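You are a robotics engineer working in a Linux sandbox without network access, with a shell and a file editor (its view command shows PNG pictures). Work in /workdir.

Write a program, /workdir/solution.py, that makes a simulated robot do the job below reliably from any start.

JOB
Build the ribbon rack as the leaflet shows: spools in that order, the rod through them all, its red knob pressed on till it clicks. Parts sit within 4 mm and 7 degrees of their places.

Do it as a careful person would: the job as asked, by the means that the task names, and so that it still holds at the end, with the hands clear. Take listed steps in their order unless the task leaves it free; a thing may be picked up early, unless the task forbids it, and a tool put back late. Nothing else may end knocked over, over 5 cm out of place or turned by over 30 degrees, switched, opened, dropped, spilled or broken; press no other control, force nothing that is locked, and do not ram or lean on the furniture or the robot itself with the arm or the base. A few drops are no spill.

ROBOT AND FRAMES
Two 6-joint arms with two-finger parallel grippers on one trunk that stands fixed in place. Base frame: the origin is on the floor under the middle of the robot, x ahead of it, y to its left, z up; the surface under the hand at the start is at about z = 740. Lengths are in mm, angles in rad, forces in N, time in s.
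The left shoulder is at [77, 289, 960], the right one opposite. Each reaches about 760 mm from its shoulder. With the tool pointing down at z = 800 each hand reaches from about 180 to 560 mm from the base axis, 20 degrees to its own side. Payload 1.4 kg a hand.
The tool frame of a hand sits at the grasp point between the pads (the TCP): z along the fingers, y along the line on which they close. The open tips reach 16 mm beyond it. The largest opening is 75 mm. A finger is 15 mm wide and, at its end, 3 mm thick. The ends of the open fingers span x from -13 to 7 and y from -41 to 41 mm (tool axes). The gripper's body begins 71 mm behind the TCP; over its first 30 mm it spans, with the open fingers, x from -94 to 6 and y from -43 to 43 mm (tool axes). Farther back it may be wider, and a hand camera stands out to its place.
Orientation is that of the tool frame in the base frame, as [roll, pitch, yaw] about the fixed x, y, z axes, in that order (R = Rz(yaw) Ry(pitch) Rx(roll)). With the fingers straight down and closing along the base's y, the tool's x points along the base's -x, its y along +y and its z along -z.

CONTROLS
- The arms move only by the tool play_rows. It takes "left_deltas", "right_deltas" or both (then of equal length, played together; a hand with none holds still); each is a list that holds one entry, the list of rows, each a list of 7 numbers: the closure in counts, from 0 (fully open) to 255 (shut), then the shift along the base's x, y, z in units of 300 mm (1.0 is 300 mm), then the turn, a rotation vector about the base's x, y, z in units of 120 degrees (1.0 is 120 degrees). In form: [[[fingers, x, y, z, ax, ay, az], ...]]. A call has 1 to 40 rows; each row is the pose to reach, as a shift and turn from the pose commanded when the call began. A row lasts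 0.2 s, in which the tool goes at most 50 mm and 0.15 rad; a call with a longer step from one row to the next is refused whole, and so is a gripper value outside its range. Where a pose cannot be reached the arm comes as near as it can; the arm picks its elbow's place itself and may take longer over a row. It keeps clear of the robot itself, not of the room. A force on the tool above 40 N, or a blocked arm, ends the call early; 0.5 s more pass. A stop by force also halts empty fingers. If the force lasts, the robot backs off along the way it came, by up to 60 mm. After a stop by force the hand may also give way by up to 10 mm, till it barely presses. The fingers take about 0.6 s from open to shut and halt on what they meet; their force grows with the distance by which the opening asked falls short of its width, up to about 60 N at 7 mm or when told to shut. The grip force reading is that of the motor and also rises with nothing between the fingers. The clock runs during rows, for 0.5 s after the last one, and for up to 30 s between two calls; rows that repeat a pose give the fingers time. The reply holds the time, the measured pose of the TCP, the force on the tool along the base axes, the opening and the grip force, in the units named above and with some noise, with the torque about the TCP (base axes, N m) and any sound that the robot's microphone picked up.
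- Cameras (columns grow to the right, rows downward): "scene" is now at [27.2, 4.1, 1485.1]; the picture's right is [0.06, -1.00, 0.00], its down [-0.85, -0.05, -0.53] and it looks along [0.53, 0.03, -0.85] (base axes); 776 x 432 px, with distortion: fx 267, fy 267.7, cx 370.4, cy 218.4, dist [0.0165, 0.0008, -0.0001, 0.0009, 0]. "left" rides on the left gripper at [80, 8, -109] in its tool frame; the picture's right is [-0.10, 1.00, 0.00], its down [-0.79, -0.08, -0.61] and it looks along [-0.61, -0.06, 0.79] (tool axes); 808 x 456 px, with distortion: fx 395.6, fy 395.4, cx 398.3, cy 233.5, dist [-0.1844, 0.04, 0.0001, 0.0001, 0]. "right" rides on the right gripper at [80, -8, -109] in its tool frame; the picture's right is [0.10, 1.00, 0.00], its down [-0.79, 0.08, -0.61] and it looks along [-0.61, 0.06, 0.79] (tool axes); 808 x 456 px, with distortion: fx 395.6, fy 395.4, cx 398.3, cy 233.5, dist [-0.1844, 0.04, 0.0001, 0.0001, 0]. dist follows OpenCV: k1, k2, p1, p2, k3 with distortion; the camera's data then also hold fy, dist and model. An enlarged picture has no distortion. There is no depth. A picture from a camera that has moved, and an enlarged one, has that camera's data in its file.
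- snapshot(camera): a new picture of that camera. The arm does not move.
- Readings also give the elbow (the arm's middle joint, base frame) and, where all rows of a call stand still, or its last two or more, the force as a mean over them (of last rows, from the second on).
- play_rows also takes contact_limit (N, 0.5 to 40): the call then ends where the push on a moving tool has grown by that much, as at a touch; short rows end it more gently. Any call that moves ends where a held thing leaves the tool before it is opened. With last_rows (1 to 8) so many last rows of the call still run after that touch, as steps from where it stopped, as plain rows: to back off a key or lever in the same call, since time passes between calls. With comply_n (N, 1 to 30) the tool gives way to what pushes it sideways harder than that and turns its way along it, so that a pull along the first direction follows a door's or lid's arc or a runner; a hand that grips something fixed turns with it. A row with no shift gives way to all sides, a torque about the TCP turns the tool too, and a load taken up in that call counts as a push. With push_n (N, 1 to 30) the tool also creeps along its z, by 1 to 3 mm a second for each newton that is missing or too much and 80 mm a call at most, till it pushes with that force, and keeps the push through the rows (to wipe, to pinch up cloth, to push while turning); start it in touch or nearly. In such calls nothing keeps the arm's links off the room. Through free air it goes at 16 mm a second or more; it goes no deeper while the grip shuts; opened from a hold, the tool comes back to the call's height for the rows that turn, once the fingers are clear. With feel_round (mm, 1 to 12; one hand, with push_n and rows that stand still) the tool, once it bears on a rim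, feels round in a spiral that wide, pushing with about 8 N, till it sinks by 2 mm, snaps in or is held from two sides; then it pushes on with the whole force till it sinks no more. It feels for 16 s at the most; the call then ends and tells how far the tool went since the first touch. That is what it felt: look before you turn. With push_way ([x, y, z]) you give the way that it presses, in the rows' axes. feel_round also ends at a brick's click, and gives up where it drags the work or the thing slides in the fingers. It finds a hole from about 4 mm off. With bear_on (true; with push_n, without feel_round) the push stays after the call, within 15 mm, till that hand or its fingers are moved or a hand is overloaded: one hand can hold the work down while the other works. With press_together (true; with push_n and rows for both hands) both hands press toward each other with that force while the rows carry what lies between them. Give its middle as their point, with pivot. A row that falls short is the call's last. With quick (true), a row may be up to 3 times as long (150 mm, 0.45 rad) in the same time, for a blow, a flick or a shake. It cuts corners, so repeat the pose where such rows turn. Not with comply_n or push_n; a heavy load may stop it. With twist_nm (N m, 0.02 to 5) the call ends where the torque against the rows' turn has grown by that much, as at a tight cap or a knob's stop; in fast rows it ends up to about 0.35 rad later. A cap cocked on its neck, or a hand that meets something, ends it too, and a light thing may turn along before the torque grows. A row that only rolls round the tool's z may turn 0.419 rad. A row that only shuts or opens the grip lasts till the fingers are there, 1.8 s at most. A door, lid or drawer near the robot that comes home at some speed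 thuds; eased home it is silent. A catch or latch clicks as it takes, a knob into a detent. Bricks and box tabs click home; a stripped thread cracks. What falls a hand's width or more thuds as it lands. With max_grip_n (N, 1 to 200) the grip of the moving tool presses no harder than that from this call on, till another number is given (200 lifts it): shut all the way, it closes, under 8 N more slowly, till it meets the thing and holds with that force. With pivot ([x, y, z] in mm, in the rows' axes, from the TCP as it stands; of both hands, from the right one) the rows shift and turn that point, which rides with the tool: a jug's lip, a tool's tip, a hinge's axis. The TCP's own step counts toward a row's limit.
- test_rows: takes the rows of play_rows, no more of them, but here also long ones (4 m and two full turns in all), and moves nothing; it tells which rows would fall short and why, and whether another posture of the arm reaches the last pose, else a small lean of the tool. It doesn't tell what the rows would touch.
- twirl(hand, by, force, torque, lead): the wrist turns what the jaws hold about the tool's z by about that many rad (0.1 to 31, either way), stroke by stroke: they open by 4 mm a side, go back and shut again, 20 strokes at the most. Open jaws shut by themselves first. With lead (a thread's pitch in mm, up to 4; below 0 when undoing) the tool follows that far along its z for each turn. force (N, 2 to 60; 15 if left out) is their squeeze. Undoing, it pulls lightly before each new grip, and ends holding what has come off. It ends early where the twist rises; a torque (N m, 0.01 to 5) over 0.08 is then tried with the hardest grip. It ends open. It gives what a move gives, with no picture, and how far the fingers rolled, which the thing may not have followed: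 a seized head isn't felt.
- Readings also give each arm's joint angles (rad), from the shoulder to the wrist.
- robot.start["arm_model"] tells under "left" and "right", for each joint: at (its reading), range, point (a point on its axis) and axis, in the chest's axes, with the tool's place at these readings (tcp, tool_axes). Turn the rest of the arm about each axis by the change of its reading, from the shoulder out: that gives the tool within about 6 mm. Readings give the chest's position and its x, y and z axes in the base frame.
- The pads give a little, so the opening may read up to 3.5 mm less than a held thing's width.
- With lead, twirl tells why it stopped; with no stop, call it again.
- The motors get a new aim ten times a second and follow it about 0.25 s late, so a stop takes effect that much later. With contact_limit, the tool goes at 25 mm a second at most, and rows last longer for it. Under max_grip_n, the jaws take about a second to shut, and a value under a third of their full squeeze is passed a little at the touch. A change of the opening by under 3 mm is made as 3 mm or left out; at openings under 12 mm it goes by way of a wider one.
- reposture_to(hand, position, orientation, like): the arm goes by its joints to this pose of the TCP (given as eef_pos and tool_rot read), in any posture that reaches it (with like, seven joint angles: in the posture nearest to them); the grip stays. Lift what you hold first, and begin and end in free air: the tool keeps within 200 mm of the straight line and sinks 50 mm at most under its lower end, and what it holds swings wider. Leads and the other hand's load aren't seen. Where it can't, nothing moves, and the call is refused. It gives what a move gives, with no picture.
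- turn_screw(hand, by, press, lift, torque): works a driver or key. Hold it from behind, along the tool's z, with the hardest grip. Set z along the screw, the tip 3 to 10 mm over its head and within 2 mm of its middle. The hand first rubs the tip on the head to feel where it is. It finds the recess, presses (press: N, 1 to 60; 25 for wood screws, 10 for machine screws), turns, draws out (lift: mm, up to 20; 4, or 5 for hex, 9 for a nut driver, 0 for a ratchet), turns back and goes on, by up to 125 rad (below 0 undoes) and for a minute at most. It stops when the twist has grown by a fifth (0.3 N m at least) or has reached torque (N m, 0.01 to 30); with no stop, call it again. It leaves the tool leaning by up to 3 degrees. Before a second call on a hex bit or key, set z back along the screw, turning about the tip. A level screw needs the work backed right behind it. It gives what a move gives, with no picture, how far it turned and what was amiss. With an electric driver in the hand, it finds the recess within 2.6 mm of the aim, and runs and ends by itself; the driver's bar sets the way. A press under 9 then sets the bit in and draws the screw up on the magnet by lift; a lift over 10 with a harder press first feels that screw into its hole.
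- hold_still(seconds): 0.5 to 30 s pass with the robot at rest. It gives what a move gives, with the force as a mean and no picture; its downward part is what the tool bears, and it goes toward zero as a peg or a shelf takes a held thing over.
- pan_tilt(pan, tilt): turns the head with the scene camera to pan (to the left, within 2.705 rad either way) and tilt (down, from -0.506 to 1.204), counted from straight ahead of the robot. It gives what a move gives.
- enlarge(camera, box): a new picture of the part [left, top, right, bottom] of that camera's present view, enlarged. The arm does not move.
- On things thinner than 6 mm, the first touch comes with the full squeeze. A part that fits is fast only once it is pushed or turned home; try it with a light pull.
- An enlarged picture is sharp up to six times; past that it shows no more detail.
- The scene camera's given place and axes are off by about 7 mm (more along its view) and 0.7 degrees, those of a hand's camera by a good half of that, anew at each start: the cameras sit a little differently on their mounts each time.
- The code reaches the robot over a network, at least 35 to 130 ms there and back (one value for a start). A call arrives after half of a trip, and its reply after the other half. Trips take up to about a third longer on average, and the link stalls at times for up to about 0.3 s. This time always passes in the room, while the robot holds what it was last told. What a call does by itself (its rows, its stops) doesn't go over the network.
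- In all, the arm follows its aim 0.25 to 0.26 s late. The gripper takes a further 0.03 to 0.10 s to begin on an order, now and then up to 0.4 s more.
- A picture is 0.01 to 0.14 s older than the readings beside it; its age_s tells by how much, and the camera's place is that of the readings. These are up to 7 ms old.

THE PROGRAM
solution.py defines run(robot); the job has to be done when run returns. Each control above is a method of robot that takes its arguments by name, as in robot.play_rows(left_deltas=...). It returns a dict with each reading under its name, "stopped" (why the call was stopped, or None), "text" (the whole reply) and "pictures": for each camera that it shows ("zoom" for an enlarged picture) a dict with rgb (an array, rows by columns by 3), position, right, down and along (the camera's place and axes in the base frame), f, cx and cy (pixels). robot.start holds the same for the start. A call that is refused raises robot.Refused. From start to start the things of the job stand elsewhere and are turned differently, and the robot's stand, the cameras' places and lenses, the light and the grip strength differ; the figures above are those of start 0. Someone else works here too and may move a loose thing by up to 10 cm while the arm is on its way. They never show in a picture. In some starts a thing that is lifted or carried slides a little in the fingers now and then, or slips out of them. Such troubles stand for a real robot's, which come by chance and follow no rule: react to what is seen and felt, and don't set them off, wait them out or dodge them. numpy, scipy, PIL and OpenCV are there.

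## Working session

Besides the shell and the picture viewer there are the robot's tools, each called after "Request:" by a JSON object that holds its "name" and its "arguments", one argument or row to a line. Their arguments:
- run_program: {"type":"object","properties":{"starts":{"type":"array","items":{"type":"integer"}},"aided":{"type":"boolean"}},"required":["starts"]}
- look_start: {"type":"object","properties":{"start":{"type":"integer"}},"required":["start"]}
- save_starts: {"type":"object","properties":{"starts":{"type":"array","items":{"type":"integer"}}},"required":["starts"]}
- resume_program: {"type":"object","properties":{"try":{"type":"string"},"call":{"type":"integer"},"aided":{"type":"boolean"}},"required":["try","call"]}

Start 0 reads:
time: 0.0
left_eef_pos: [318.7, 102.0, 964.6]
left_tool_rot: [3.14, 0.003, 3.14]
left_wrist_force: [-0.5, -0.2, 0.3]
left_moment: [0.01, 0.02, -0.01]
left_gripper_width: 75.1
left_grip_force: 0.1
left_joint angles: [0.581, 0.344, 0.0, 1.48, 1.314, 1.574, 0.579]
left_elbow: [151.0, 240.0, 1208.1]
right_eef_pos: [334.2, -210.5, 992.0]
right_tool_rot: [3.135, 0.001, -3.14]
right_wrist_force: [0.1, 0.1, 0.1]
right_moment: [-0.03, -0.03, 0.02]
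right_gripper_width: 75.1
right_grip_force: 0.1
right_joint angles: [0.272, 0.222, 0.0, 1.531, 1.386, 1.566, 0.271]
right_elbow: [135.0, -278.9, 1217.8]
chest position: [0.1, -0.1, 960.0]
chest axes: [[1.0, 0.0, 0.0], [0.0, 1.0, 0.0], [0.0, 0.0, 1.0]]
head pan, tilt: [0.058, 1.011]
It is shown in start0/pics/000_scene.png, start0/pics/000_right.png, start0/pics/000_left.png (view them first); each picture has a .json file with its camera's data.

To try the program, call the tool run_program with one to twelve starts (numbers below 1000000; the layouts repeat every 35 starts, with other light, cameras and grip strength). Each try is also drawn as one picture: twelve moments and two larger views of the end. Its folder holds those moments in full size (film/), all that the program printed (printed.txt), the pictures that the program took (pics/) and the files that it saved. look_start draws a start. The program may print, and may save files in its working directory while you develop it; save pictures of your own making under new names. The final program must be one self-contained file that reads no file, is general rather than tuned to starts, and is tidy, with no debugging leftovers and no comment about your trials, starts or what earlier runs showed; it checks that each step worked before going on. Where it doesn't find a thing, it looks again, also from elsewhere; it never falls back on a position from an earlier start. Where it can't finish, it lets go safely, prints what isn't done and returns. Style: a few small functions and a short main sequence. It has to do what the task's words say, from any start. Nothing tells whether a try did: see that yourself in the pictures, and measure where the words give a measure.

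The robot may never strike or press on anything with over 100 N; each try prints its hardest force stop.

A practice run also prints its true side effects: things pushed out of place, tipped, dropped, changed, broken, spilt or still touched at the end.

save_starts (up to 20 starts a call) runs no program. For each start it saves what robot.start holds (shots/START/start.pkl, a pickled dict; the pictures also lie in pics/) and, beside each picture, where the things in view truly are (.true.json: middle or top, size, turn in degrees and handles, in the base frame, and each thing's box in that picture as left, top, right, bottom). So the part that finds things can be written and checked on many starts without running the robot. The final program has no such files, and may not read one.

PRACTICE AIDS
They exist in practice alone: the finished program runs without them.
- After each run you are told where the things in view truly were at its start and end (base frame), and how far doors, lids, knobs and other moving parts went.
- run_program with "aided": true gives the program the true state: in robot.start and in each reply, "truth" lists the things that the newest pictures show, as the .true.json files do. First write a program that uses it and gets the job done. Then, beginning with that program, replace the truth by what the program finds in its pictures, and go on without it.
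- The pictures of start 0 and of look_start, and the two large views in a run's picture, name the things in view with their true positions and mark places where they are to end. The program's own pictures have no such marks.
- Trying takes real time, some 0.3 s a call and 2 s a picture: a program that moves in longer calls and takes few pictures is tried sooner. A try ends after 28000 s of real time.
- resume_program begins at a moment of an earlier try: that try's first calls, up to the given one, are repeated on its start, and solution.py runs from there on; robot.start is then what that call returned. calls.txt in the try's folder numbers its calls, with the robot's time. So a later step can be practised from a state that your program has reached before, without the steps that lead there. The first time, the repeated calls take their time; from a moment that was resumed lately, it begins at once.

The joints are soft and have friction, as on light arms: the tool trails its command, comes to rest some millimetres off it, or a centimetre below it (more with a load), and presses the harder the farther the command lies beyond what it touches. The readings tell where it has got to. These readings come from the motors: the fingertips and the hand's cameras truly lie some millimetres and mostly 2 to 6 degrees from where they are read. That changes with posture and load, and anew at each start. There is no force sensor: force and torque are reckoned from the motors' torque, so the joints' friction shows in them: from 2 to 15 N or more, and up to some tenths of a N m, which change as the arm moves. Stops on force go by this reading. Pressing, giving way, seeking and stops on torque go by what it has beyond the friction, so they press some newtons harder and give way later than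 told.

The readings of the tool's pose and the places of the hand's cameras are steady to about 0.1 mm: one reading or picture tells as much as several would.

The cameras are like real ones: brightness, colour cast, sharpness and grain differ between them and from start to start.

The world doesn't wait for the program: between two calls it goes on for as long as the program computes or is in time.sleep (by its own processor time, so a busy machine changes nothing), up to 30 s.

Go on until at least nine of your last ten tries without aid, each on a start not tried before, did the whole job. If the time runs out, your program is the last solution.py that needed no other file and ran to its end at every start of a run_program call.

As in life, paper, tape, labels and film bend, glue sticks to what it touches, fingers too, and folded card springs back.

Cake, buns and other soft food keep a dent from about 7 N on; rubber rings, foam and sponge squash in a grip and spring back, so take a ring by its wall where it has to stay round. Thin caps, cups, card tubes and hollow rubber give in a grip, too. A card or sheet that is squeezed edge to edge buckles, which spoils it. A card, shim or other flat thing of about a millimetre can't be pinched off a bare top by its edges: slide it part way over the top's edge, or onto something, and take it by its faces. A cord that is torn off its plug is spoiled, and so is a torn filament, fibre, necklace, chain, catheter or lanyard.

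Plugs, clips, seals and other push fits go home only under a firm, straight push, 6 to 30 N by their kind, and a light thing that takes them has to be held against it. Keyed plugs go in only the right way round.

```bash
cd /workdir; ls -laR . | head -50; cat start0/pics/*.json; nproc; free -g; python3 -V
```

```text
.:
total 16
drwxr-xr-x  4 agent agent 4096 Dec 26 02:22 .
drwxr-xr-x 22 root  root  4096 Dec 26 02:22 ..
drwxr-xr-x  2 agent agent 4096 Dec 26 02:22 pics
drwxr-xr-x  3 agent agent 4096 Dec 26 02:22 start0

./pics:
total 8
drwxr-xr-x 2 agent agent 4096 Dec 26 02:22 .
drwxr-xr-x 4 agent agent 4096 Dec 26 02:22 ..

./start0:
total 12
drwxr-xr-x 3 agent agent 4096 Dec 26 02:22 .
drwxr-xr-x 4 agent agent 4096 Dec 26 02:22 ..
drwxr-xr-x 2 agent agent 4096 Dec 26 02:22 pics

./start0/pics:
total 1400
drwxr-xr-x 2 agent agent   4096 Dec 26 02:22 .
drwxr-xr-x 3 agent agent   4096 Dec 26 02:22 ..
-rw-r--r-- 1 agent agent    271 Jan  1  1970 000_left.json
-rw-r--r-- 1 agent agent 423898 Jan  1  1970 000_left.png
-rw-r--r-- 1 agent agent    271 Jan  1  1970 000_right.json
-rw-r--r-- 1 agent agent 538548 Jan  1  1970 000_right.png
-rw-r--r-- 1 agent agent    271 Jan  1  1970 000_scene.json
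-rw-r--r-- 1 agent agent 444337 Jan  1  1970 000_scene.png
{"position": [238.1, 109.9, 1073.3], "right": [0.098, 0.9952, 0.0031], "down": [0.7846, -0.0792, 0.615], "along": [0.6123, -0.0578, -0.7885], "f": 395.6, "cx": 398.3, "cy": 233.5, "fy": 395.4, "dist": [-0.1844, 0.04, 0.0001, 0.0001, 0], "model": "radial", "age_s": 0.029}{"position": [253.9, -219.6, 1100.8], "right": [-0.0996, 0.995, 0.008], "down": [0.7853, 0.0736, 0.6148], "along": [0.6112, 0.0676, -0.7886], "f": 395.6, "cx": 398.3, "cy": 233.5, "fy": 395.4, "dist": [-0.1844, 0.04, 0.0001, 0.0001, 0], "model": "radial", "age_s": 0.031}{"position": [27.2, 4.1, 1485.1], "right": [0.0568, -0.9984, 0.0], "down": [-0.8461, -0.0482, -0.5308], "along": [0.5299, 0.0302, -0.8475], "f": 267.0, "cx": 370.4, "cy": 218.4, "fy": 267.7, "dist": [0.0165, 0.0008, -0.0001, 0.0009, 0], "model": "radial", "age_s": 0.021}2
               total        used        free      shared  buff/cache   available
Mem:               3           0           3           0           0           3
Swap:              0           0           0
Python 3.13.15
```

View /workdir/start0/pics/000_scene.png

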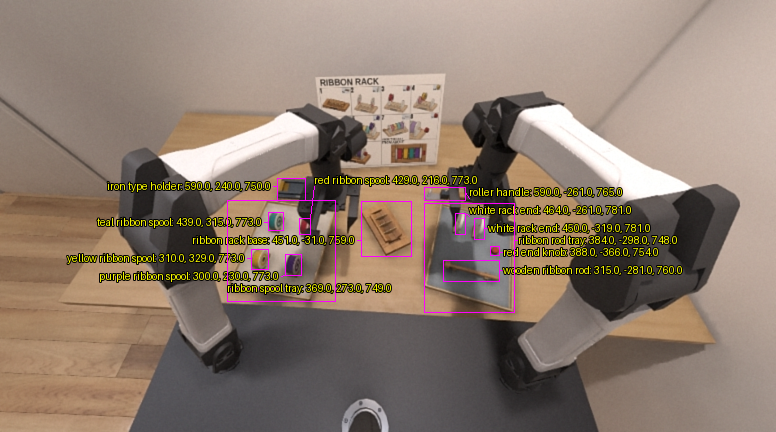

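View /workdir/start0/pics/000_right.png

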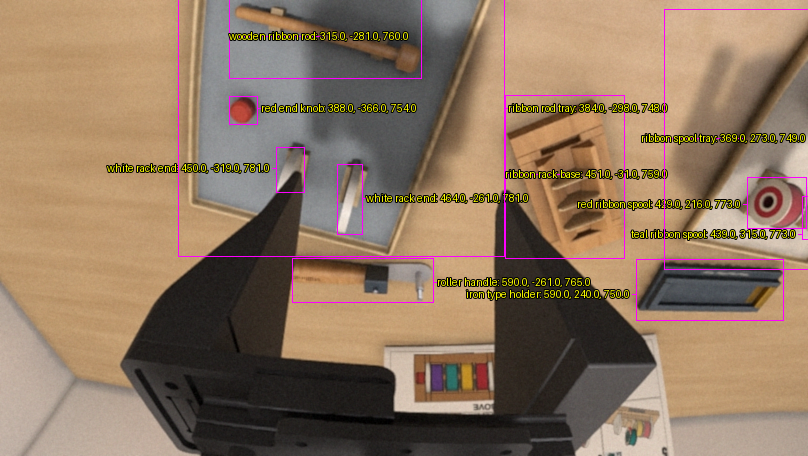

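View /workdir/start0/pics/000_left.png

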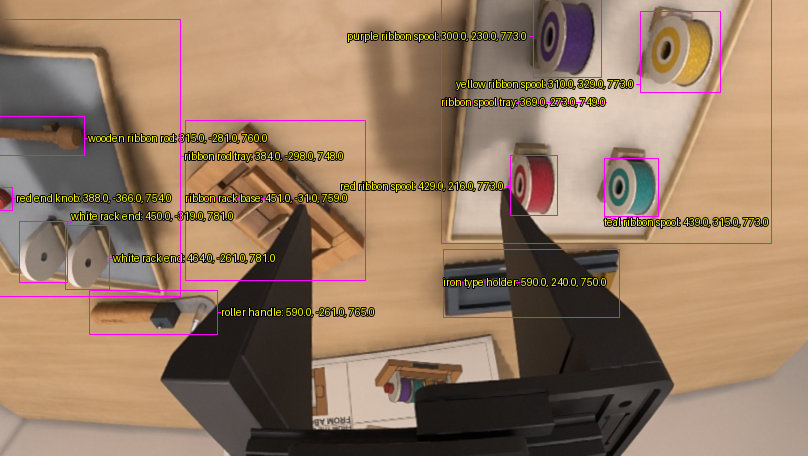

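Request:
{"name": "save_starts", "arguments": {
  "starts": [0,1,2,3,4,5,6,7,8,9,10,11,12,13,14,15,16,17,18,19]
}}

```text
shots/0: start.pkl, pics/000_scene.true.json, pics/000_right.true.json, pics/000_left.true.json
shots/1: start.pkl, pics/000_scene.true.json, pics/000_right.true.json, pics/000_left.true.json
shots/2: start.pkl, pics/000_scene.true.json, pics/000_right.true.json, pics/000_left.true.json
shots/3: start.pkl, pics/000_scene.true.json, pics/000_right.true.json, pics/000_left.true.json
shots/4: start.pkl, pics/000_scene.true.json, pics/000_right.true.json, pics/000_left.true.json
shots/5: start.pkl, pics/000_scene.true.json, pics/000_right.true.json, pics/000_left.true.json
shots/6: start.pkl, pics/000_scene.true.json, pics/000_right.true.json, pics/000_left.true.json
shots/7: start.pkl, pics/000_scene.true.json, pics/000_right.true.json, pics/000_left.true.json
shots/8: start.pkl, pics/000_scene.true.json, pics/000_right.true.json, pics/000_left.true.json
shots/9: start.pkl, pics/000_scene.true.json, pics/000_right.true.json, pics/000_left.true.json
shots/10: start.pkl, pics/000_scene.true.json, pics/000_right.true.json, pics/000_left.true.json
shots/11: start.pkl, pics/000_scene.true.json, pics/000_right.true.json, pics/000_left.true.json
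shots/12: start.pkl, pics/000_scene.true.json, pics/000_right.true.json, pics/000_left.true.json
shots/13: start.pkl, pics/000_scene.true.json, pics/000_right.true.json, pics/000_left.true.json
shots/14: start.pkl, pics/000_scene.true.json, pics/000_right.true.json, pics/000_left.true.json
shots/15: start.pkl, pics/000_scene.true.json, pics/000_right.true.json, pics/000_left.true.json
shots/16: start.pkl, pics/000_scene.true.json, pics/000_right.true.json, pics/000_left.true.json
shots/17: start.pkl, pics/000_scene.true.json, pics/000_right.true.json, pics/000_left.true.json
shots/18: start.pkl, pics/000_scene.true.json, pics/000_right.true.json, pics/000_left.true.json
shots/19: start.pkl, pics/000_scene.true.json, pics/000_right.true.json, pics/000_left.true.json
```

Request:
{"name": "look_start", "arguments": {
  "start": 1
}}

```text
time: 0.0
left_eef_pos: [297.1, 262.5, 1021.1]
left_tool_rot: [3.133, 0.003, 3.141]
left_wrist_force: [-0.7, -0.1, -0.3]
left_moment: [0.05, -0.02, 0.0]
left_gripper_width: 75.0
left_grip_force: 0.1
left_joint angles: [0.138, 0.052, 0.0, 1.609, 1.48, 1.58, 0.138]
left_elbow: [92.8, 295.1, 1224.0]
right_eef_pos: [272.4, -18.4, 964.8]
right_tool_rot: [3.136, -0.002, -3.14]
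right_wrist_force: [0.2, 0.3, 0.2]
right_moment: [0.02, -0.02, -0.03]
right_gripper_width: 75.0
right_grip_force: 0.1
right_joint angles: [0.829, 0.421, 0.0, 1.375, 1.342, 1.566, 0.827]
right_elbow: [146.0, -205.9, 1200.9]
chest position: [0.1, -0.3, 960.0]
chest axes: [[1.0, 0.0004, 0.0], [-0.0004, 1.0, 0.0], [0.0, 0.0, 1.0]]
head pan, tilt: [0.236, 1.07]
pictures: runs/002_start1/pics/000_scene.png, runs/002_start1/pics/000_right.png, runs/002_start1/pics/000_left.png
```

Request:
{"name": "save_starts", "arguments": {
  "starts": [20,21,22,23,24,25,26,27,28,29,30,31,32,33,34]
}}

```text
shots/20: start.pkl, pics/000_scene.true.json, pics/000_right.true.json, pics/000_left.true.json
shots/21: start.pkl, pics/000_scene.true.json, pics/000_right.true.json, pics/000_left.true.json
shots/22: start.pkl, pics/000_scene.true.json, pics/000_right.true.json, pics/000_left.true.json
shots/23: start.pkl, pics/000_scene.true.json, pics/000_right.true.json, pics/000_left.true.json
shots/24: start.pkl, pics/000_scene.true.json, pics/000_right.true.json, pics/000_left.true.json
shots/25: start.pkl, pics/000_scene.true.json, pics/000_right.true.json, pics/000_left.true.json
shots/26: start.pkl, pics/000_scene.true.json, pics/000_right.true.json, pics/000_left.true.json
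shots/27: start.pkl, pics/000_scene.true.json, pics/000_right.true.json, pics/000_left.true.json
shots/28: start.pkl, pics/000_scene.true.json, pics/000_right.true.json, pics/000_left.true.json
shots/29: start.pkl, pics/000_scene.true.json, pics/000_right.true.json, pics/000_left.true.json
shots/30: start.pkl, pics/000_scene.true.json, pics/000_right.true.json, pics/000_left.true.json
shots/31: start.pkl, pics/000_scene.true.json, pics/000_right.true.json, pics/000_left.true.json
shots/32: start.pkl, pics/000_scene.true.json, pics/000_right.true.json, pics/000_left.true.json
shots/33: start.pkl, pics/000_scene.true.json, pics/000_right.true.json, pics/000_left.true.json
shots/34: start.pkl, pics/000_scene.true.json, pics/000_right.true.json, pics/000_left.true.json
```

```bash
cd /workdir; ls -R shots/0; cat shots/0/pics/000_scene.true.json; echo; python3 -c "
import pickle
d=pickle.load(open('shots/0/start.pkl','rb'))
for k,v in d.items():
    if k=='pictures':
        for c,p in v.items(): print(c,{a:(b if a!='rgb' else b.shape) for a,b in p.items()})
    else: print(k,repr(v))
"; pip list 2>/dev/null
```

```text
shots/0:
pics
start.pkl

shots/0/pics:
000_left.json
000_left.png
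000_left.true.json
000_right.json
000_right.png
000_right.true.json
000_scene.json
000_scene.png
000_scene.true.json
{"time_s": 0.0, "things": [{"name": "ribbon rack base", "centre": [451.0, -31.0, 759.0], "size": [170.0, 88.0, 39.0], "yaw": -150.0, "tilt": 0, "foot_top_z": [740.0, 779.0], "box": [361, 201, 411, 256]}, {"name": "red ribbon spool", "centre": [429.0, 216.0, 773.0], "size": [54.0, 54.0, 24.0], "yaw": -6.0, "tilt": 90, "foot_top_z": [746.0, 801.0], "box": [299, 218, 310, 234]}, {"name": "yellow ribbon spool", "centre": [310.0, 329.0, 773.0], "size": [54.0, 54.0, 24.0], "yaw": -6.0, "tilt": 90, "foot_top_z": [746.0, 801.0], "box": [251, 249, 268, 269]}, {"name": "teal ribbon spool", "centre": [439.0, 315.0, 773.0], "size": [54.0, 54.0, 24.0], "yaw": -6.0, "tilt": 90, "foot_top_z": [746.0, 801.0], "box": [268, 212, 283, 230]}, {"name": "purple ribbon spool", "centre": [300.0, 230.0, 773.0], "size": [54.0, 54.0, 24.0], "yaw": -6.0, "tilt": 90, "foot_top_z": [746.0, 801.0], "box": [285, 254, 301, 275]}, {"name": "white rack end", "centre": [464.0, -261.0, 781.0], "size": [8.0, 56.0, 70.0], "yaw": -104.0, "tilt": 0, "foot_top_z": [746.0, 816.0], "box": [455, 213, 465, 234]}, {"name": "white rack end", "centre": [450.0, -319.0, 781.0], "size": [8.0, 56.0, 70.0], "yaw": -104.0, "tilt": 0, "foot_top_z": [746.0, 816.0], "box": [474, 218, 484, 239]}, {"name": "wooden ribbon rod", "centre": [315.0, -281.0, 760.0], "size": [22.0, 22.0, 158.0], "yaw": -100.0, "tilt": 90, "foot_top_z": [749.0, 771.0], "box": [443, 260, 499, 281]}, {"name": "red end knob", "centre": [388.0, -366.0, 754.0], "size": [22.0, 22.0, 17.0], "yaw": -104.0, "tilt": 0, "foot_top_z": [746.0, 763.0], "box": [490, 246, 499, 255]}, {"name": "ribbon rod tray", "centre": [384.0, -298.0, 748.0], "size": [240.0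, 300.0, 17.0], "yaw": -104.0, "tilt": 0, "foot_top_z": [740.0, 757.0], "box": [424, 203, 514, 312]}, {"name": "ribbon spool tray", "centre": [369.0, 273.0, 749.0], "size": [240.0, 300.0, 18.0], "yaw": -96.0, "tilt": 0, "foot_top_z": [740.0, 758.0], "box": [227, 200, 335, 301]}, {"name": "roller handle", "centre": [590.0, -261.0, 765.0], "size": [194.0, 32.0, 49.0], "yaw": -90.0, "tilt": 0, "foot_top_z": [740.0, 789.0], "box": [424, 187, 465, 200]}, {"name": "iron type holder", "centre": [590.0, 240.0, 750.0], "size": [211.0, 84.0, 21.0], "yaw": -90.0, "tilt": 0, "foot_top_z": [740.0, 761.0], "box": [277, 178, 305, 200]}]}
stopped None
text 'time: 0.0\nleft_eef_pos: [318.7, 102.0, 964.6]\nleft_tool_rot: [3.14, 0.003, 3.14]\nleft_wrist_force: [-0.5, -0.2, 0.3]\nleft_moment: [0.01, 0.02, -0.01]\nleft_gripper_width: 75.1\nleft_grip_force: 0.1\nleft_joint angles: [0.581, 0.344, 0.0, 1.48, 1.314, 1.574, 0.579]\nleft_elbow: [151.0, 240.0, 1208.1]\nright_eef_pos: [334.2, -210.5, 992.0]\nright_tool_rot: [3.135, 0.001, -3.14]\nright_wrist_force: [0.1, 0.1, 0.1]\nright_moment: [-0.03, -0.03, 0.02]\nright_gripper_width: 75.1\nright_grip_force: 0.1\nright_joint angles: [0.272, 0.222, 0.0, 1.531, 1.386, 1.566, 0.271]\nright_elbow: [135.0, -278.9, 1217.8]\nchest position: [0.1, -0.1, 960.0]\nchest axes: [[1.0, 0.0, 0.0], [0.0, 1.0, 0.0], [0.0, 0.0, 1.0]]\nhead pan, tilt: [0.058, 1.011]'
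time 0.0
left_eef_pos [318.7, 102.0, 964.6]
left_tool_rot [3.14, 0.003, 3.14]
left_wrist_force [-0.5, -0.2, 0.3]
left_moment [0.01, 0.02, -0.01]
left_gripper_width 75.1
left_grip_force 0.1
left_joint angles [0.581, 0.344, 0.0, 1.48, 1.314, 1.574, 0.579]
left_elbow [151.0, 240.0, 1208.1]
right_eef_pos [334.2, -210.5, 992.0]
right_tool_rot [3.135, 0.001, -3.14]
right_wrist_force [0.1, 0.1, 0.1]
right_moment [-0.03, -0.03, 0.02]
right_gripper_width 75.1
right_grip_force 0.1
right_joint angles [0.272, 0.222, 0.0, 1.531, 1.386, 1.566, 0.271]
right_elbow [135.0, -278.9, 1217.8]
chest position [0.1, -0.1, 960.0]
chest axes [[1.0, 0.0, 0.0], [0.0, 1.0, 0.0], [0.0, 0.0, 1.0]]
head pan, tilt [0.058, 1.011]
scene {'position': array([  27.2,    4.1, 1485.1]), 'right': array([ 0.0568, -0.9984,  0.    ]), 'down': array([-0.8461, -0.0482, -0.5308]), 'along': array([ 0.5299,  0.0302, -0.8475]), 'f': 267.0, 'cx': 370.4, 'cy': 218.4, 'fy': 267.7, 'dist': array([ 0.0165,  0.0008, -0.0001,  0.0009,  0.    ]), 'model': 'radial', 'age_s': 0.021, 'rgb': (432, 776, 3)}
right {'position': array([ 253.9, -219.6, 1100.8]), 'right': array([-0.0996,  0.995 ,  0.008 ]), 'down': array([0.7853, 0.0736, 0.6148]), 'along': array([ 0.6112,  0.0676, -0.7886]), 'f': 395.6, 'cx': 398.3, 'cy': 233.5, 'fy': 395.4, 'dist': array([-1.844e-01,  4.000e-02,  1.000e-04,  1.000e-04,  0.000e+00]), 'model': 'radial', 'age_s': 0.031, 'rgb': (456, 808, 3)}
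left {'position': array([ 238.1,  109.9, 1073.3]), 'right': array([0.098 , 0.9952, 0.0031]), 'down': array([ 0.7846, -0.0792,  0.615 ]), 'along': array([ 0.6123, -0.0578, -0.7885]), 'f': 395.6, 'cx': 398.3, 'cy': 233.5, 'fy': 395.4, 'dist': array([-1.844e-01,  4.000e-02,  1.000e-04,  1.000e-04,  0.000e+00]), 'model': 'radial', 'age_s': 0.029, 'rgb': (456, 808, 3)}
arm_model {'left': {'at': [0.58067, 0.34453, 0.0, 1.47969, 1.31493, 1.57341, 0.57962], 'range': [[-2.58309, 3.01942], [-1.53589, 2.05949], [0.0, 0.0], [0.03491, 3.05433], [-1.53589, 1.53589], [0.03491, 3.10669], [-2.05949, 2.05949]], 'point': [[60.0, 300.0, -40.9], [76.7, 289.0, 0.0], [76.7, 289.0, 0.0], [151.3, 240.1, 248.5], [362.1, 101.7, 245.2], [395.3, 80.0, 171.3], [362.4, 101.7, 135.9]], 'axis': [[0.0, 0.0, -1.0], [0.5486, 0.8361, 0.0], [0.0, 0.0, 0.0], [0.5486, 0.8361, 0.0], [0.5486, 0.8361, 0.0], [0.8361, -0.5486, 0.0024], [-0.0035, -0.0009, 1.0]], 'slides': [False, False, False, False, False, False, False], 'tcp': [318.9, 101.9, 4.7], 'tool_axes': [[-1.0, 0.001, -0.0035], [0.001, 1.0, 0.0009], [0.0035, 0.0009, -1.0]]}, 'right': {'at': [0.2721, 0.22113, 0.0, 1.5303, 1.38666, 1.56521, 0.27], 'range': [[-2.58309, 3.01942], [-1.53589, 2.05949], [0.0, 0.0], [0.03491, 3.05433], [-1.53589, 1.53589], [0.03491, 3.10669], [-2.05949, 2.05949]], 'point': [[60.0, -300.0, -40.9], [79.3, -294.6, 0.0], [79.3, -294.6, 0.0], [135.0, -279.0, 257.6], [377.5, -211.4, 272.6], [415.8, -200.7, 198.7], [377.9, -211.1, 163.3]], 'axis': [[0.0, 0.0, 1.0], [-0.2688, 0.9632, 0.0], [0.0, 0.0, 0.0], [-0.2688, 0.9632, 0.0], [-0.2688, 0.9632, 0.0], [-0.9632, -0.2688, -0.0035], [0.0019, 0.0063, -1.0]], 'slides': [False, False, False, False, False, False, False], 'tcp': [334.1, -210.4, 32.2], 'tool_axes': [[-1.0, -0.0021, -0.0019], [-0.0021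, 1.0, 0.0063], [0.0019, 0.0063, -1.0]]}}
```

View /workdir/runs/002_start1/pics/000_scene.png

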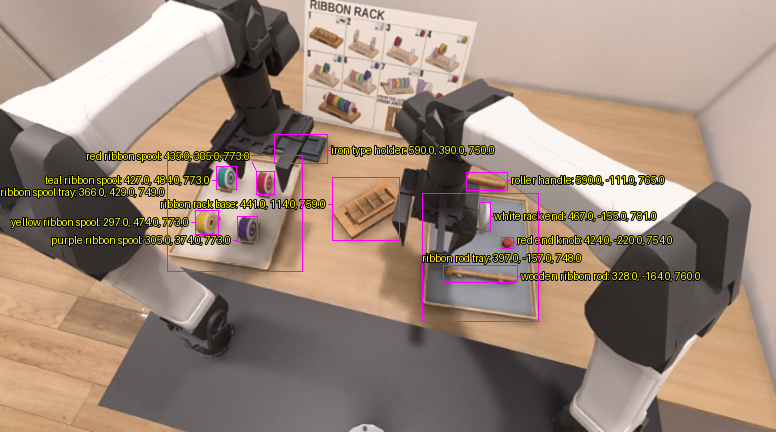

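```bash
cd /workdir; cat > tab.py <<'E'
import json,pickle,glob
for s in range(35):
    T={}
    for c in ['scene','left','right']:
        for t in json.load(open(f'shots/{s}/pics/000_{c}.true.json'))['things']:
            T[(t['name'],tuple(t['centre']))]=t
    d=pickle.load(open(f'shots/{s}/start.pkl','rb'))
    print('==',s,'f',d['pictures']['scene']['f'],d['pictures']['scene']['rgb'].shape,d['pictures']['left']['f'],d['pictures']['left']['rgb'].shape,d['left_eef_pos'],d['right_eef_pos'],d['chest position'])
    print('   '+'; '.join(f"{k[0].replace('ribbon ','')} {[int(x) for x in t['centre']]} {t['yaw']:.0f}"+(f" {[int(x) for x in t['size']]}" if s<3 else '') for k,t in T.items()))
E
python3 tab.py
python3 -c "
from PIL import Image
for k in range(3):
    im=Image.new('RGB',(776*2,432*3))
    for i in range(6):
        a=Image.open(f'shots/{k*6+i}/pics/000_scene.png'); im.paste(a,((i%2)*776,(i//2)*432))
    im.save(f'/tmp/m{k}.png')
"
```

```text
== 0 f 267.0 (432, 776, 3) 395.6 (456, 808, 3) [318.7, 102.0, 964.6] [334.2, -210.5, 992.0] [0.1, -0.1, 960.0]
   rack base [451, -31, 759] -150 [170, 88, 39]; red spool [429, 216, 773] -6 [54, 54, 24]; yellow spool [310, 329, 773] -6 [54, 54, 24]; teal spool [439, 315, 773] -6 [54, 54, 24]; purple spool [300, 230, 773] -6 [54, 54, 24]; white rack end [464, -261, 781] -104 [8, 56, 70]; white rack end [450, -319, 781] -104 [8, 56, 70]; wooden rod [315, -281, 760] -100 [22, 22, 158]; red end knob [388, -366, 754] -104 [22, 22, 17]; rod tray [384, -298, 748] -104 [240, 300, 17]; spool tray [369, 273, 749] -96 [240, 300, 18]; roller handle [590, -261, 765] -90 [194, 32, 49]; iron type holder [590, 240, 750] -90 [211, 84, 21]
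== 1 f 346.4 (432, 776, 3) 395.6 (456, 808, 3) [297.1, 262.5, 1021.1] [272.4, -18.4, 964.8] [0.1, -0.3, 960.0]
   rack base [441, 114, 759] -41 [170, 88, 39]; red spool [435, 385, 773] 5 [54, 54, 24]; yellow spool [297, 474, 773] 5 [54, 54, 24]; teal spool [427, 484, 773] 5 [54, 54, 24]; purple spool [305, 374, 773] 5 [54, 54, 24]; white rack end [461, -95, 781] -84 [8, 56, 70]; white rack end [467, -155, 781] -84 [8, 56, 70]; wooden rod [328, -164, 760] -81 [22, 22, 158]; red end knob [424, -220, 754] -84 [22, 22, 17]; rod tray [397, -157, 748] -84 [240, 300, 17]; spool tray [366, 429, 749] -85 [240, 300, 18]; roller handle [590, -111, 765] -90 [194, 32, 49]; iron type holder [590, 390, 750] -90 [211, 84, 21]
== 2 f 369.2 (432, 776, 3) 395.6 (456, 808, 3) [271.1, 446.6, 1022.2] [250.0, -476.3, 1000.5] [-0.1, 0.0, 960.0]
   rack base [554, -60, 759] -158 [170, 88, 39]; red spool [568, 232, 773] 4 [54, 54, 24]; yellow spool [432, 323, 773] 4 [54, 54, 24]; teal spool [561, 332, 773] 4 [54, 54, 24]; purple spool [438, 223, 773] 4 [54, 54, 24]; white rack end [598, -234, 781] -95 [8, 56, 70]; white rack end [593, -294, 781] -95 [8, 56, 70]; wooden rod [454, -276, 760] -92 [22, 22, 158]; red end knob [538, -349, 754] -95 [22, 22, 17]; spool tray [500, 277, 749] -86 [240, 300, 18]; rod tray [524, -282, 748] -95 [240, 300, 17]
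== 3 f 267.9 (432, 776, 3) 395.6 (456, 808, 3) [285.4, 175.3, 1007.1] [265.1, -64.2, 1011.2] [0.1, 0.0, 960.1]
   rack base [401, 58, 759] 110; red spool [410, 273, 773] -2; yellow spool [284, 378, 773] -2; teal spool [414, 373, 773] -2; purple spool [280, 278, 773] -2; white rack end [428, -212, 781] -86; white rack end [433, -271, 781] -86; wooden rod [293, -277, 760] -82; red end knob [388, -335, 754] -86; spool tray [347, 326, 749] -92; rod tray [363, -272, 748] -86; iron type holder [590, 290, 750] -90
== 4 f 311.2 (432, 776, 3) 395.6 (456, 808, 3) [278.4, 183.8, 1017.7] [320.0, -94.9, 964.7] [0.1, 0.0, 959.8]
   rack base [452, 99, 759] 7; red spool [467, 321, 773] 0; yellow spool [336, 420, 773] 0; teal spool [466, 421, 773] 0; purple spool [337, 320, 773] 0; white rack end [477, -175, 781] -84; white rack end [483, -235, 781] -84; wooden rod [343, -244, 760] -81; red end knob [439, -299, 754] -84; rod tray [413, -237, 748] -84; spool tray [401, 370, 749] -90; roller handle [640, -161, 765] -90
== 5 f 352.7 (432, 776, 3) 395.6 (456, 808, 3) [303.5, 137.6, 995.8] [261.5, -457.5, 1017.8] [0.0, 0.1, 960.0]
   rack base [558, 28, 759] 60; red spool [586, 231, 773] 4; yellow spool [450, 321, 773] 4; teal spool [579, 331, 773] 4; purple spool [457, 222, 773] 4; white rack end [587, -192, 781] -98; white rack end [579, -252, 781] -98; wooden rod [441, -228, 760] -94; red end knob [522, -305, 754] -98; spool tray [518, 276, 749] -86; rod tray [510, -238, 748] -98
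== 6 f 292.6 (432, 776, 3) 395.6 (456, 808, 3) [317.8, 235.6, 964.8] [323.6, -83.9, 964.8] [-0.0, -0.0, 960.2]
   rack base [477, 141, 759] 160; red spool [484, 338, 773] -4; yellow spool [361, 446, 773] -4; teal spool [490, 438, 773] -4; purple spool [354, 346, 773] -4; white rack end [473, -112, 781] -77; white rack end [487, -170, 781] -77; wooden rod [349, -197, 760] -74; red end knob [452, -240, 754] -77; rod tray [417, -181, 748] -77; spool tray [422, 392, 749] -94; roller handle [640, -161, 765] -90; iron type holder [640, 340, 750] -90
== 7 f 297.7 (432, 776, 3) 395.6 (456, 808, 3) [340.4, 201.1, 964.5] [266.9, -457.1, 986.4] [0.1, -0.2, 960.1]
   rack base [489, 58, 759] 65; red spool [463, 252, 773] 0; yellow spool [333, 351, 773] 0; teal spool [463, 352, 773] 0; purple spool [333, 251, 773] 0; white rack end [492, -227, 781] -95; white rack end [487, -287, 781] -95; wooden rod [348, -269, 760] -92; red end knob [432, -342, 754] -95; spool tray [398, 302, 749] -90; rod tray [418, -276, 748] -95; iron type holder [640, 290, 750] -90
== 8 f 281.5 (432, 776, 3) 395.6 (456, 808, 3) [254.1, 476.2, 964.5] [268.1, -450.4, 1009.0] [-0.0, -0.1, 960.2]
   rack base [506, 45, 759] 142; red spool [538, 260, 773] 1; yellow spool [406, 357, 773] 1; teal spool [536, 360, 773] 1; purple spool [408, 257, 773] 1; white rack end [563, -189, 781] -88; white rack end [566, -249, 781] -88; wooden rod [426, -250, 760] -84; red end knob [519, -311, 754] -88; spool tray [472, 308, 749] -89; rod tray [496, -247, 748] -88
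== 9 f 275.5 (432, 776, 3) 395.6 (456, 808, 3) [351.2, 180.7, 964.8] [285.2, -428.9, 963.6] [-0.2, -0.0, 960.1]
   rack base [437, 90, 759] -8; red spool [485, 273, 773] -4; yellow spool [362, 382, 773] -4; teal spool [492, 372, 773] -4; purple spool [355, 282, 773] -4; white rack end [505, -115, 781] -83; white rack end [512, -175, 781] -83; wooden rod [373, -187, 760] -80; red end knob [470, -240, 754] -83; spool tray [423, 327, 749] -94; rod tray [442, -178, 748] -83; iron type holder [640, 290, 750] -90
== 10 f 352.9 (432, 776, 3) 395.6 (456, 808, 3) [316.5, 107.0, 964.8] [263.8, -461.5, 1028.5] [-0.0, 0.0, 959.9]
   rack base [464, 31, 759] 63; red spool [480, 233, 773] 5; yellow spool [342, 321, 773] 5; teal spool [471, 332, 773] 5; purple spool [350, 222, 773] 5; white rack end [496, -196, 781] -79; white rack end [508, -255, 781] -79; wooden rod [369, -277, 760] -76; red end knob [470, -323, 754] -79; spool tray [411, 277, 749] -85; rod tray [438, -263, 748] -79; iron type holder [640, 240, 750] -90
== 11 f 319.9 (432, 776, 3) 395.6 (456, 808, 3) [302.5, 140.6, 1011.9] [266.4, -452.4, 1021.0] [0.1, -0.0, 960.1]
   rack base [466, 34, 759] -165; red spool [505, 249, 773] -1; yellow spool [377, 351, 773] -1; teal spool [507, 349, 773] -1; purple spool [375, 251, 773] -1; white rack end [521, -189, 781] -81; white rack end [530, -248, 781] -81; wooden rod [391, -265, 760] -78; red end knob [491, -315, 754] -81; spool tray [441, 300, 749] -91; rod tray [461, -254, 748] -81
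== 12 f 265.6 (432, 776, 3) 395.6 (456, 808, 3) [278.8, 434.3, 991.4] [301.3, -144.6, 1009.4] [-0.1, -0.2, 959.8]
   rack base [514, -51, 759] 52; red spool [572, 188, 773] 5; yellow spool [434, 276, 773] 5; teal spool [563, 287, 773] 5; purple spool [443, 176, 773] 5; white rack end [595, -287, 781] -104; white rack end [580, -346, 781] -104; wooden rod [445, -307, 760] -101; red end knob [517, -392, 754] -104; rod tray [513, -324, 748] -104; spool tray [503, 232, 749] -85
== 13 f 344.3 (432, 776, 3) 395.6 (456, 808, 3) [337.0, 206.8, 964.6] [271.4, -445.6, 962.2] [0.0, 0.0, 959.9]
   rack base [399, 5, 759] 35; red spool [434, 304, 773] 1; yellow spool [303, 402, 773] 1; teal spool [433, 404, 773] 1; purple spool [304, 302, 773] 1; white rack end [465, -187, 781] -93; white rack end [462, -247, 781] -93; wooden rod [322, -235, 760] -89; red end knob [409, -304, 754] -93; spool tray [369, 353, 749] -89; rod tray [392, -238, 748] -93; iron type holder [590, 290, 750] -90; roller handle [590, -211, 765] -90
== 14 f 356.8 (432, 776, 3) 395.6 (456, 808, 3) [313.4, 241.5, 1031.8] [300.4, -396.0, 962.0] [-0.1, -0.1, 960.0]
   rack base [423, 160, 759] 144; red spool [476, 350, 773] 4; yellow spool [340, 442, 773] 4; teal spool [469, 450, 773] 4; purple spool [346, 342, 773] 4; white rack end [516, -78, 781] -97; white rack end [508, -137, 781] -97; wooden rod [370, -115, 760] -94; red end knob [451, -191, 754] -97; spool tray [408, 396, 749] -86; rod tray [439, -124, 748] -97
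== 15 f 303.7 (432, 776, 3) 395.6 (456, 808, 3) [265.0, 457.2, 963.1] [258.2, -470.9, 964.4] [0.1, 0.1, 960.1]
   rack base [572, 16, 759] 26; red spool [573, 221, 773] -8; yellow spool [458, 339, 773] -8; teal spool [587, 320, 773] -8; purple spool [444, 240, 773] -8; white rack end [595, -260, 781] -99; white rack end [586, -319, 781] -99; wooden rod [448, -291, 760] -96; red end knob [527, -370, 754] -99; spool tray [515, 280, 749] -98; rod tray [517, -303, 748] -99
== 16 f 267.7 (432, 776, 3) 395.6 (456, 808, 3) [298.1, 150.2, 991.7] [265.3, -456.9, 962.9] [-0.1, 0.0, 959.8]
   rack base [536, 19, 759] 149; red spool [513, 244, 773] -8; yellow spool [398, 362, 773] -8; teal spool [527, 343, 773] -8; purple spool [384, 263, 773] -8; white rack end [569, -197, 781] -92; white rack end [566, -257, 781] -92; wooden rod [426, -246, 760] -89; red end knob [514, -315, 754] -92; spool tray [456, 303, 749] -98; rod tray [496, -249, 748] -92
== 17 f 289.9 (432, 776, 3) 395.6 (456, 808, 3) [309.2, 128.2, 1001.4] [263.9, -68.8, 1000.2] [0.2, 0.1, 959.9]
   rack base [488, 47, 759] -97; red spool [471, 278, 773] 5; yellow spool [333, 366, 773] 5; teal spool [462, 377, 773] 5; purple spool [341, 266, 773] 5; white rack end [493, -149, 781] -87; white rack end [495, -209, 781] -87; wooden rod [355, -210, 760] -84; red end knob [448, -271, 754] -87; spool tray [402, 322, 749] -85; rod tray [425, -207, 748] -87; iron type holder [640, 290, 750] -90
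== 18 f 294.4 (432, 776, 3) 395.6 (456, 808, 3) [285.4, 173.7, 998.1] [265.8, -67.2, 1015.2] [0.2, 0.0, 960.1]
   rack base [434, 88, 759] -76; red spool [437, 321, 773] -1; yellow spool [309, 423, 773] -1; teal spool [439, 421, 773] -1; purple spool [307, 323, 773] -1; white rack end [461, -155, 781] -85; white rack end [467, -215, 781] -85; wooden rod [327, -223, 760] -81; red end knob [423, -279, 754] -85; spool tray [373, 372, 749] -91; rod tray [397, -216, 748] -85; iron type holder [590, 340, 750] -90; roller handle [590, -161, 765] -90
== 19 f 270.0 (432, 776, 3) 395.6 (456, 808, 3) [266.9, 58.3, 964.7] [296.0, -154.9, 1016.9] [0.0, 0.0, 960.0]
   rack base [450, -70, 759] -147; red spool [436, 148, 773] -4; yellow spool [313, 256, 773] -4; teal spool [443, 247, 773] -4; purple spool [306, 156, 773] -4; white rack end [416, -243, 781] -92; white rack end [414, -303, 781] -92; wooden rod [274, -293, 760] -89; red end knob [362, -361, 754] -92; spool tray [375, 202, 749] -94; rod tray [344, -296, 748] -92; iron type holder [590, 190, 750] -90; roller handle [590, -311, 765] -90
== 20 f 273.4 (432, 776, 3) 395.6 (456, 808, 3) [325.8, 225.3, 964.6] [294.9, -406.4, 962.0] [-0.0, -0.0, 960.0]
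   rack base [464, 132, 759] -37; red spool [529, 376, 773] -3; yellow spool [404, 482, 773] -3; teal spool [534, 476, 773] -3; purple spool [399, 383, 773] -3; white rack end [523, -112, 781] -85; white rack end [529, -171, 781] -85; wooden rod [389, -179, 760] -82; red end knob [484, -236, 754] -85; spool tray [466, 429, 749] -93; rod tray [458, -173, 748] -85
== 21 f 283.8 (432, 776, 3) 395.6 (456, 808, 3) [305.3, 135.4, 964.8] [268.6, -454.5, 964.9] [-0.1, -0.0, 960.1]
   rack base [533, 27, 759] 33; red spool [511, 207, 773] -6; yellow spool [392, 320, 773] -6; teal spool [521, 306, 773] -6; purple spool [381, 220, 773] -6; white rack end [546, -146, 781] -91; white rack end [545, -206, 781] -91; wooden rod [405, -197, 760] -88; red end knob [493, -265, 754] -91; spool tray [451, 263, 749] -96; rod tray [475, -199, 748] -91
== 22 f 268.5 (432, 776, 3) 395.6 (456, 808, 3) [266.3, 60.7, 964.9] [362.2, -237.7, 964.4] [0.1, -0.1, 960.0]
   rack base [451, -74, 759] -164; red spool [490, 234, 773] 1; yellow spool [359, 333, 773] 1; teal spool [488, 334, 773] 1; purple spool [360, 233, 773] 1; white rack end [495, -234, 781] -93; white rack end [491, -294, 781] -93; wooden rod [352, -281, 760] -90; red end knob [438, -351, 754] -93; rod tray [422, -285, 748] -93; roller handle [640, -261, 765] -90; spool tray [424, 284, 749] -89
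== 23 f 354.3 (432, 776, 3) 395.6 (456, 808, 3) [318.9, 233.9, 1015.2] [282.1, -430.6, 994.6] [0.3, 0.0, 960.1]
   rack base [406, 63, 759] 134; red spool [463, 282, 773] 2; yellow spool [329, 376, 773] 2; teal spool [459, 382, 773] 2; purple spool [333, 276, 773] 2; white rack end [515, -119, 781] -86; white rack end [519, -179, 781] -86; wooden rod [379, -183, 760] -83; red end knob [473, -242, 754] -86; spool tray [396, 329, 749] -88; rod tray [449, -178, 748] -86; iron type holder [640, 290, 750] -90
== 24 f 342.4 (432, 776, 3) 395.6 (456, 808, 3) [304.0, 137.6, 1014.2] [314.7, -112.5, 965.0] [0.2, -0.1, 959.8]
   rack base [374, 8, 759] 153; red spool [424, 243, 773] -8; yellow spool [310, 361, 773] -8; teal spool [438, 342, 773] -8; purple spool [295, 262, 773] -8; white rack end [436, -213, 781] -99; white rack end [427, -272, 781] -99; wooden rod [289, -245, 760] -96; red end knob [368, -323, 754] -99; rod tray [358, -256, 748] -99; spool tray [367, 302, 749] -98; roller handle [590, -211, 765] -90; iron type holder [590, 290, 750] -90
== 25 f 288.0 (432, 776, 3) 395.6 (456, 808, 3) [315.3, 111.7, 964.5] [297.7, -151.7, 1009.1] [0.1, -0.2, 960.0]
   rack base [563, -40, 759] 93; red spool [525, 208, 773] -5; yellow spool [403, 318, 773] -5; teal spool [533, 308, 773] -5; purple spool [395, 219, 773] -5; white rack end [568, -272, 781] -87; white rack end [571, -332, 781] -87; wooden rod [431, -333, 760] -84; red end knob [524, -394, 754] -87; spool tray [464, 263, 749] -95; rod tray [501, -330, 748] -87; iron type holder [690, 240, 750] -90
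== 26 f 278.5 (432, 776, 3) 395.6 (456, 808, 3) [218.9, 506.9, 994.8] [291.4, -411.5, 961.8] [0.1, 0.0, 959.9]
   rack base [522, 128, 759] -29; red spool [541, 344, 773] 1; yellow spool [409, 441, 773] 1; teal spool [539, 444, 773] 1; purple spool [411, 341, 773] 1; white rack end [516, -95, 781] -90; white rack end [516, -155, 781] -90; wooden rod [376, -150, 760] -87; red end knob [466, -215, 754] -90; rod tray [446, -150, 748] -90; spool tray [475, 393, 749] -89
== 27 f 364.6 (432, 776, 3) 395.6 (456, 808, 3) [302.0, 142.2, 965.4] [311.1, -123.7, 964.6] [-0.1, -0.1, 959.9]
   rack base [481, 24, 759] 60; red spool [480, 247, 773] 4; yellow spool [343, 337, 773] 4; teal spool [472, 347, 773] 4; purple spool [350, 237, 773] 4; white rack end [475, -227, 781] -93; white rack end [472, -287, 781] -93; wooden rod [333, -275, 760] -89; red end knob [420, -344, 754] -93; rod tray [403, -278, 748] -93; spool tray [411, 292, 749] -86; roller handle [640, -211, 765] -90; iron type holder [640, 290, 750] -90
== 28 f 334.2 (432, 776, 3) 395.6 (456, 808, 3) [302.6, 254.0, 964.6] [322.1, -87.1, 965.0] [0.1, -0.1, 960.1]
   rack base [396, 89, 759] -7; red spool [415, 325, 773] -6; yellow spool [295, 437, 773] -6; teal spool [424, 424, 773] -6; purple spool [285, 337, 773] -6; white rack end [439, -140, 781] -80; white rack end [450, -199, 781] -80; wooden rod [311, -219, 760] -77; red end knob [411, -267, 754] -80; spool tray [355, 381, 749] -96; rod tray [380, -207, 748] -80; roller handle [590, -161, 765] -90; iron type holder [590, 340, 750] -90
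== 29 f 284.3 (432, 776, 3) 395.6 (456, 808, 3) [269.3, 447.6, 1013.9] [249.2, -473.3, 995.0] [0.0, -0.0, 959.8]
   rack base [462, -10, 759] -171; red spool [530, 188, 773] -3; yellow spool [406, 295, 773] -3; teal spool [536, 288, 773] -3; purple spool [400, 195, 773] -3; white rack end [532, -230, 781] -82; white rack end [540, -289, 781] -82; wooden rod [401, -304, 760] -79; red end knob [500, -356, 754] -82; rod tray [471, -294, 748] -82; spool tray [468, 242, 749] -93
== 30 f 266.7 (432, 776, 3) 395.6 (456, 808, 3) [223.1, 503.9, 1025.8] [288.3, -415.9, 961.1] [0.1, -0.1, 960.1]
   rack base [549, 121, 759] 162; red spool [577, 375, 773] -3; yellow spool [451, 480, 773] -3; teal spool [581, 475, 773] -3; purple spool [447, 381, 773] -3; white rack end [599, -120, 781] -82; white rack end [607, -180, 781] -82; wooden rod [467, -193, 760] -79; red end knob [565, -246, 754] -82; rod tray [537, -184, 748] -82; spool tray [514, 428, 749] -93
== 31 f 342.2 (432, 776, 3) 395.6 (456, 808, 3) [290.8, 268.5, 1018.6] [293.7, -405.9, 962.7] [0.1, 0.1, 960.2]
   rack base [541, 141, 759] 171; red spool [520, 372, 773] 5; yellow spool [382, 461, 773] 5; teal spool [512, 471, 773] 5; purple spool [390, 361, 773] 5; white rack end [527, -85, 781] -83; white rack end [534, -145, 781] -83; wooden rod [394, -156, 760] -80; red end knob [491, -210, 754] -83; spool tray [451, 416, 749] -85; rod tray [464, -148, 748] -83
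== 32 f 332.3 (432, 776, 3) 395.6 (456, 808, 3) [312.0, 118.2, 964.7] [255.2, -95.5, 1012.0] [0.1, -0.1, 960.1]
   rack base [387, 48, 759] 107; red spool [407, 253, 773] -1; yellow spool [279, 356, 773] -1; teal spool [409, 353, 773] -1; purple spool [277, 256, 773] -1; white rack end [459, -230, 781] -106; white rack end [443, -288, 781] -106; wooden rod [310, -246, 760] -102; red end knob [379, -332, 754] -106; spool tray [343, 304, 749] -91; rod tray [377, -264, 748] -106; iron type holder [590, 290, 750] -90; roller handle [590, -211, 765] -90
== 33 f 304.3 (432, 776, 3) 395.6 (456, 808, 3) [305.3, 322.8, 964.7] [301.3, -391.4, 961.3] [-0.1, -0.2, 959.9]
   rack base [423, 183, 759] -166; red spool [494, 387, 773] 0; yellow spool [363, 486, 773] 0; teal spool [493, 487, 773] 0; purple spool [364, 386, 773] 0; white rack end [517, -116, 781] -98; white rack end [508, -175, 781] -98; wooden rod [370, -151, 760] -95; red end knob [450, -228, 754] -98; spool tray [428, 436, 749] -90; rod tray [440, -161, 748] -98; iron type holder [640, 390, 750] -90
== 34 f 347.8 (432, 776, 3) 395.6 (456, 808, 3) [297.4, 151.2, 1008.8] [281.6, -432.3, 1003.6] [-0.2, 0.1, 960.0]
   rack base [458, 59, 759] 126; red spool [423, 271, 773] -3; yellow spool [298, 378, 773] -3; teal spool [428, 371, 773] -3; purple spool [293, 278, 773] -3; white rack end [464, -132, 781] -93; white rack end [461, -192, 781] -93; wooden rod [322, -180, 760] -90; red end knob [408, -249, 754] -93; spool tray [361, 324, 749] -93; rod tray [392, -183, 748] -93; iron type holder [590, 290, 750] -90; roller handle [590, -211, 765] -90
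```

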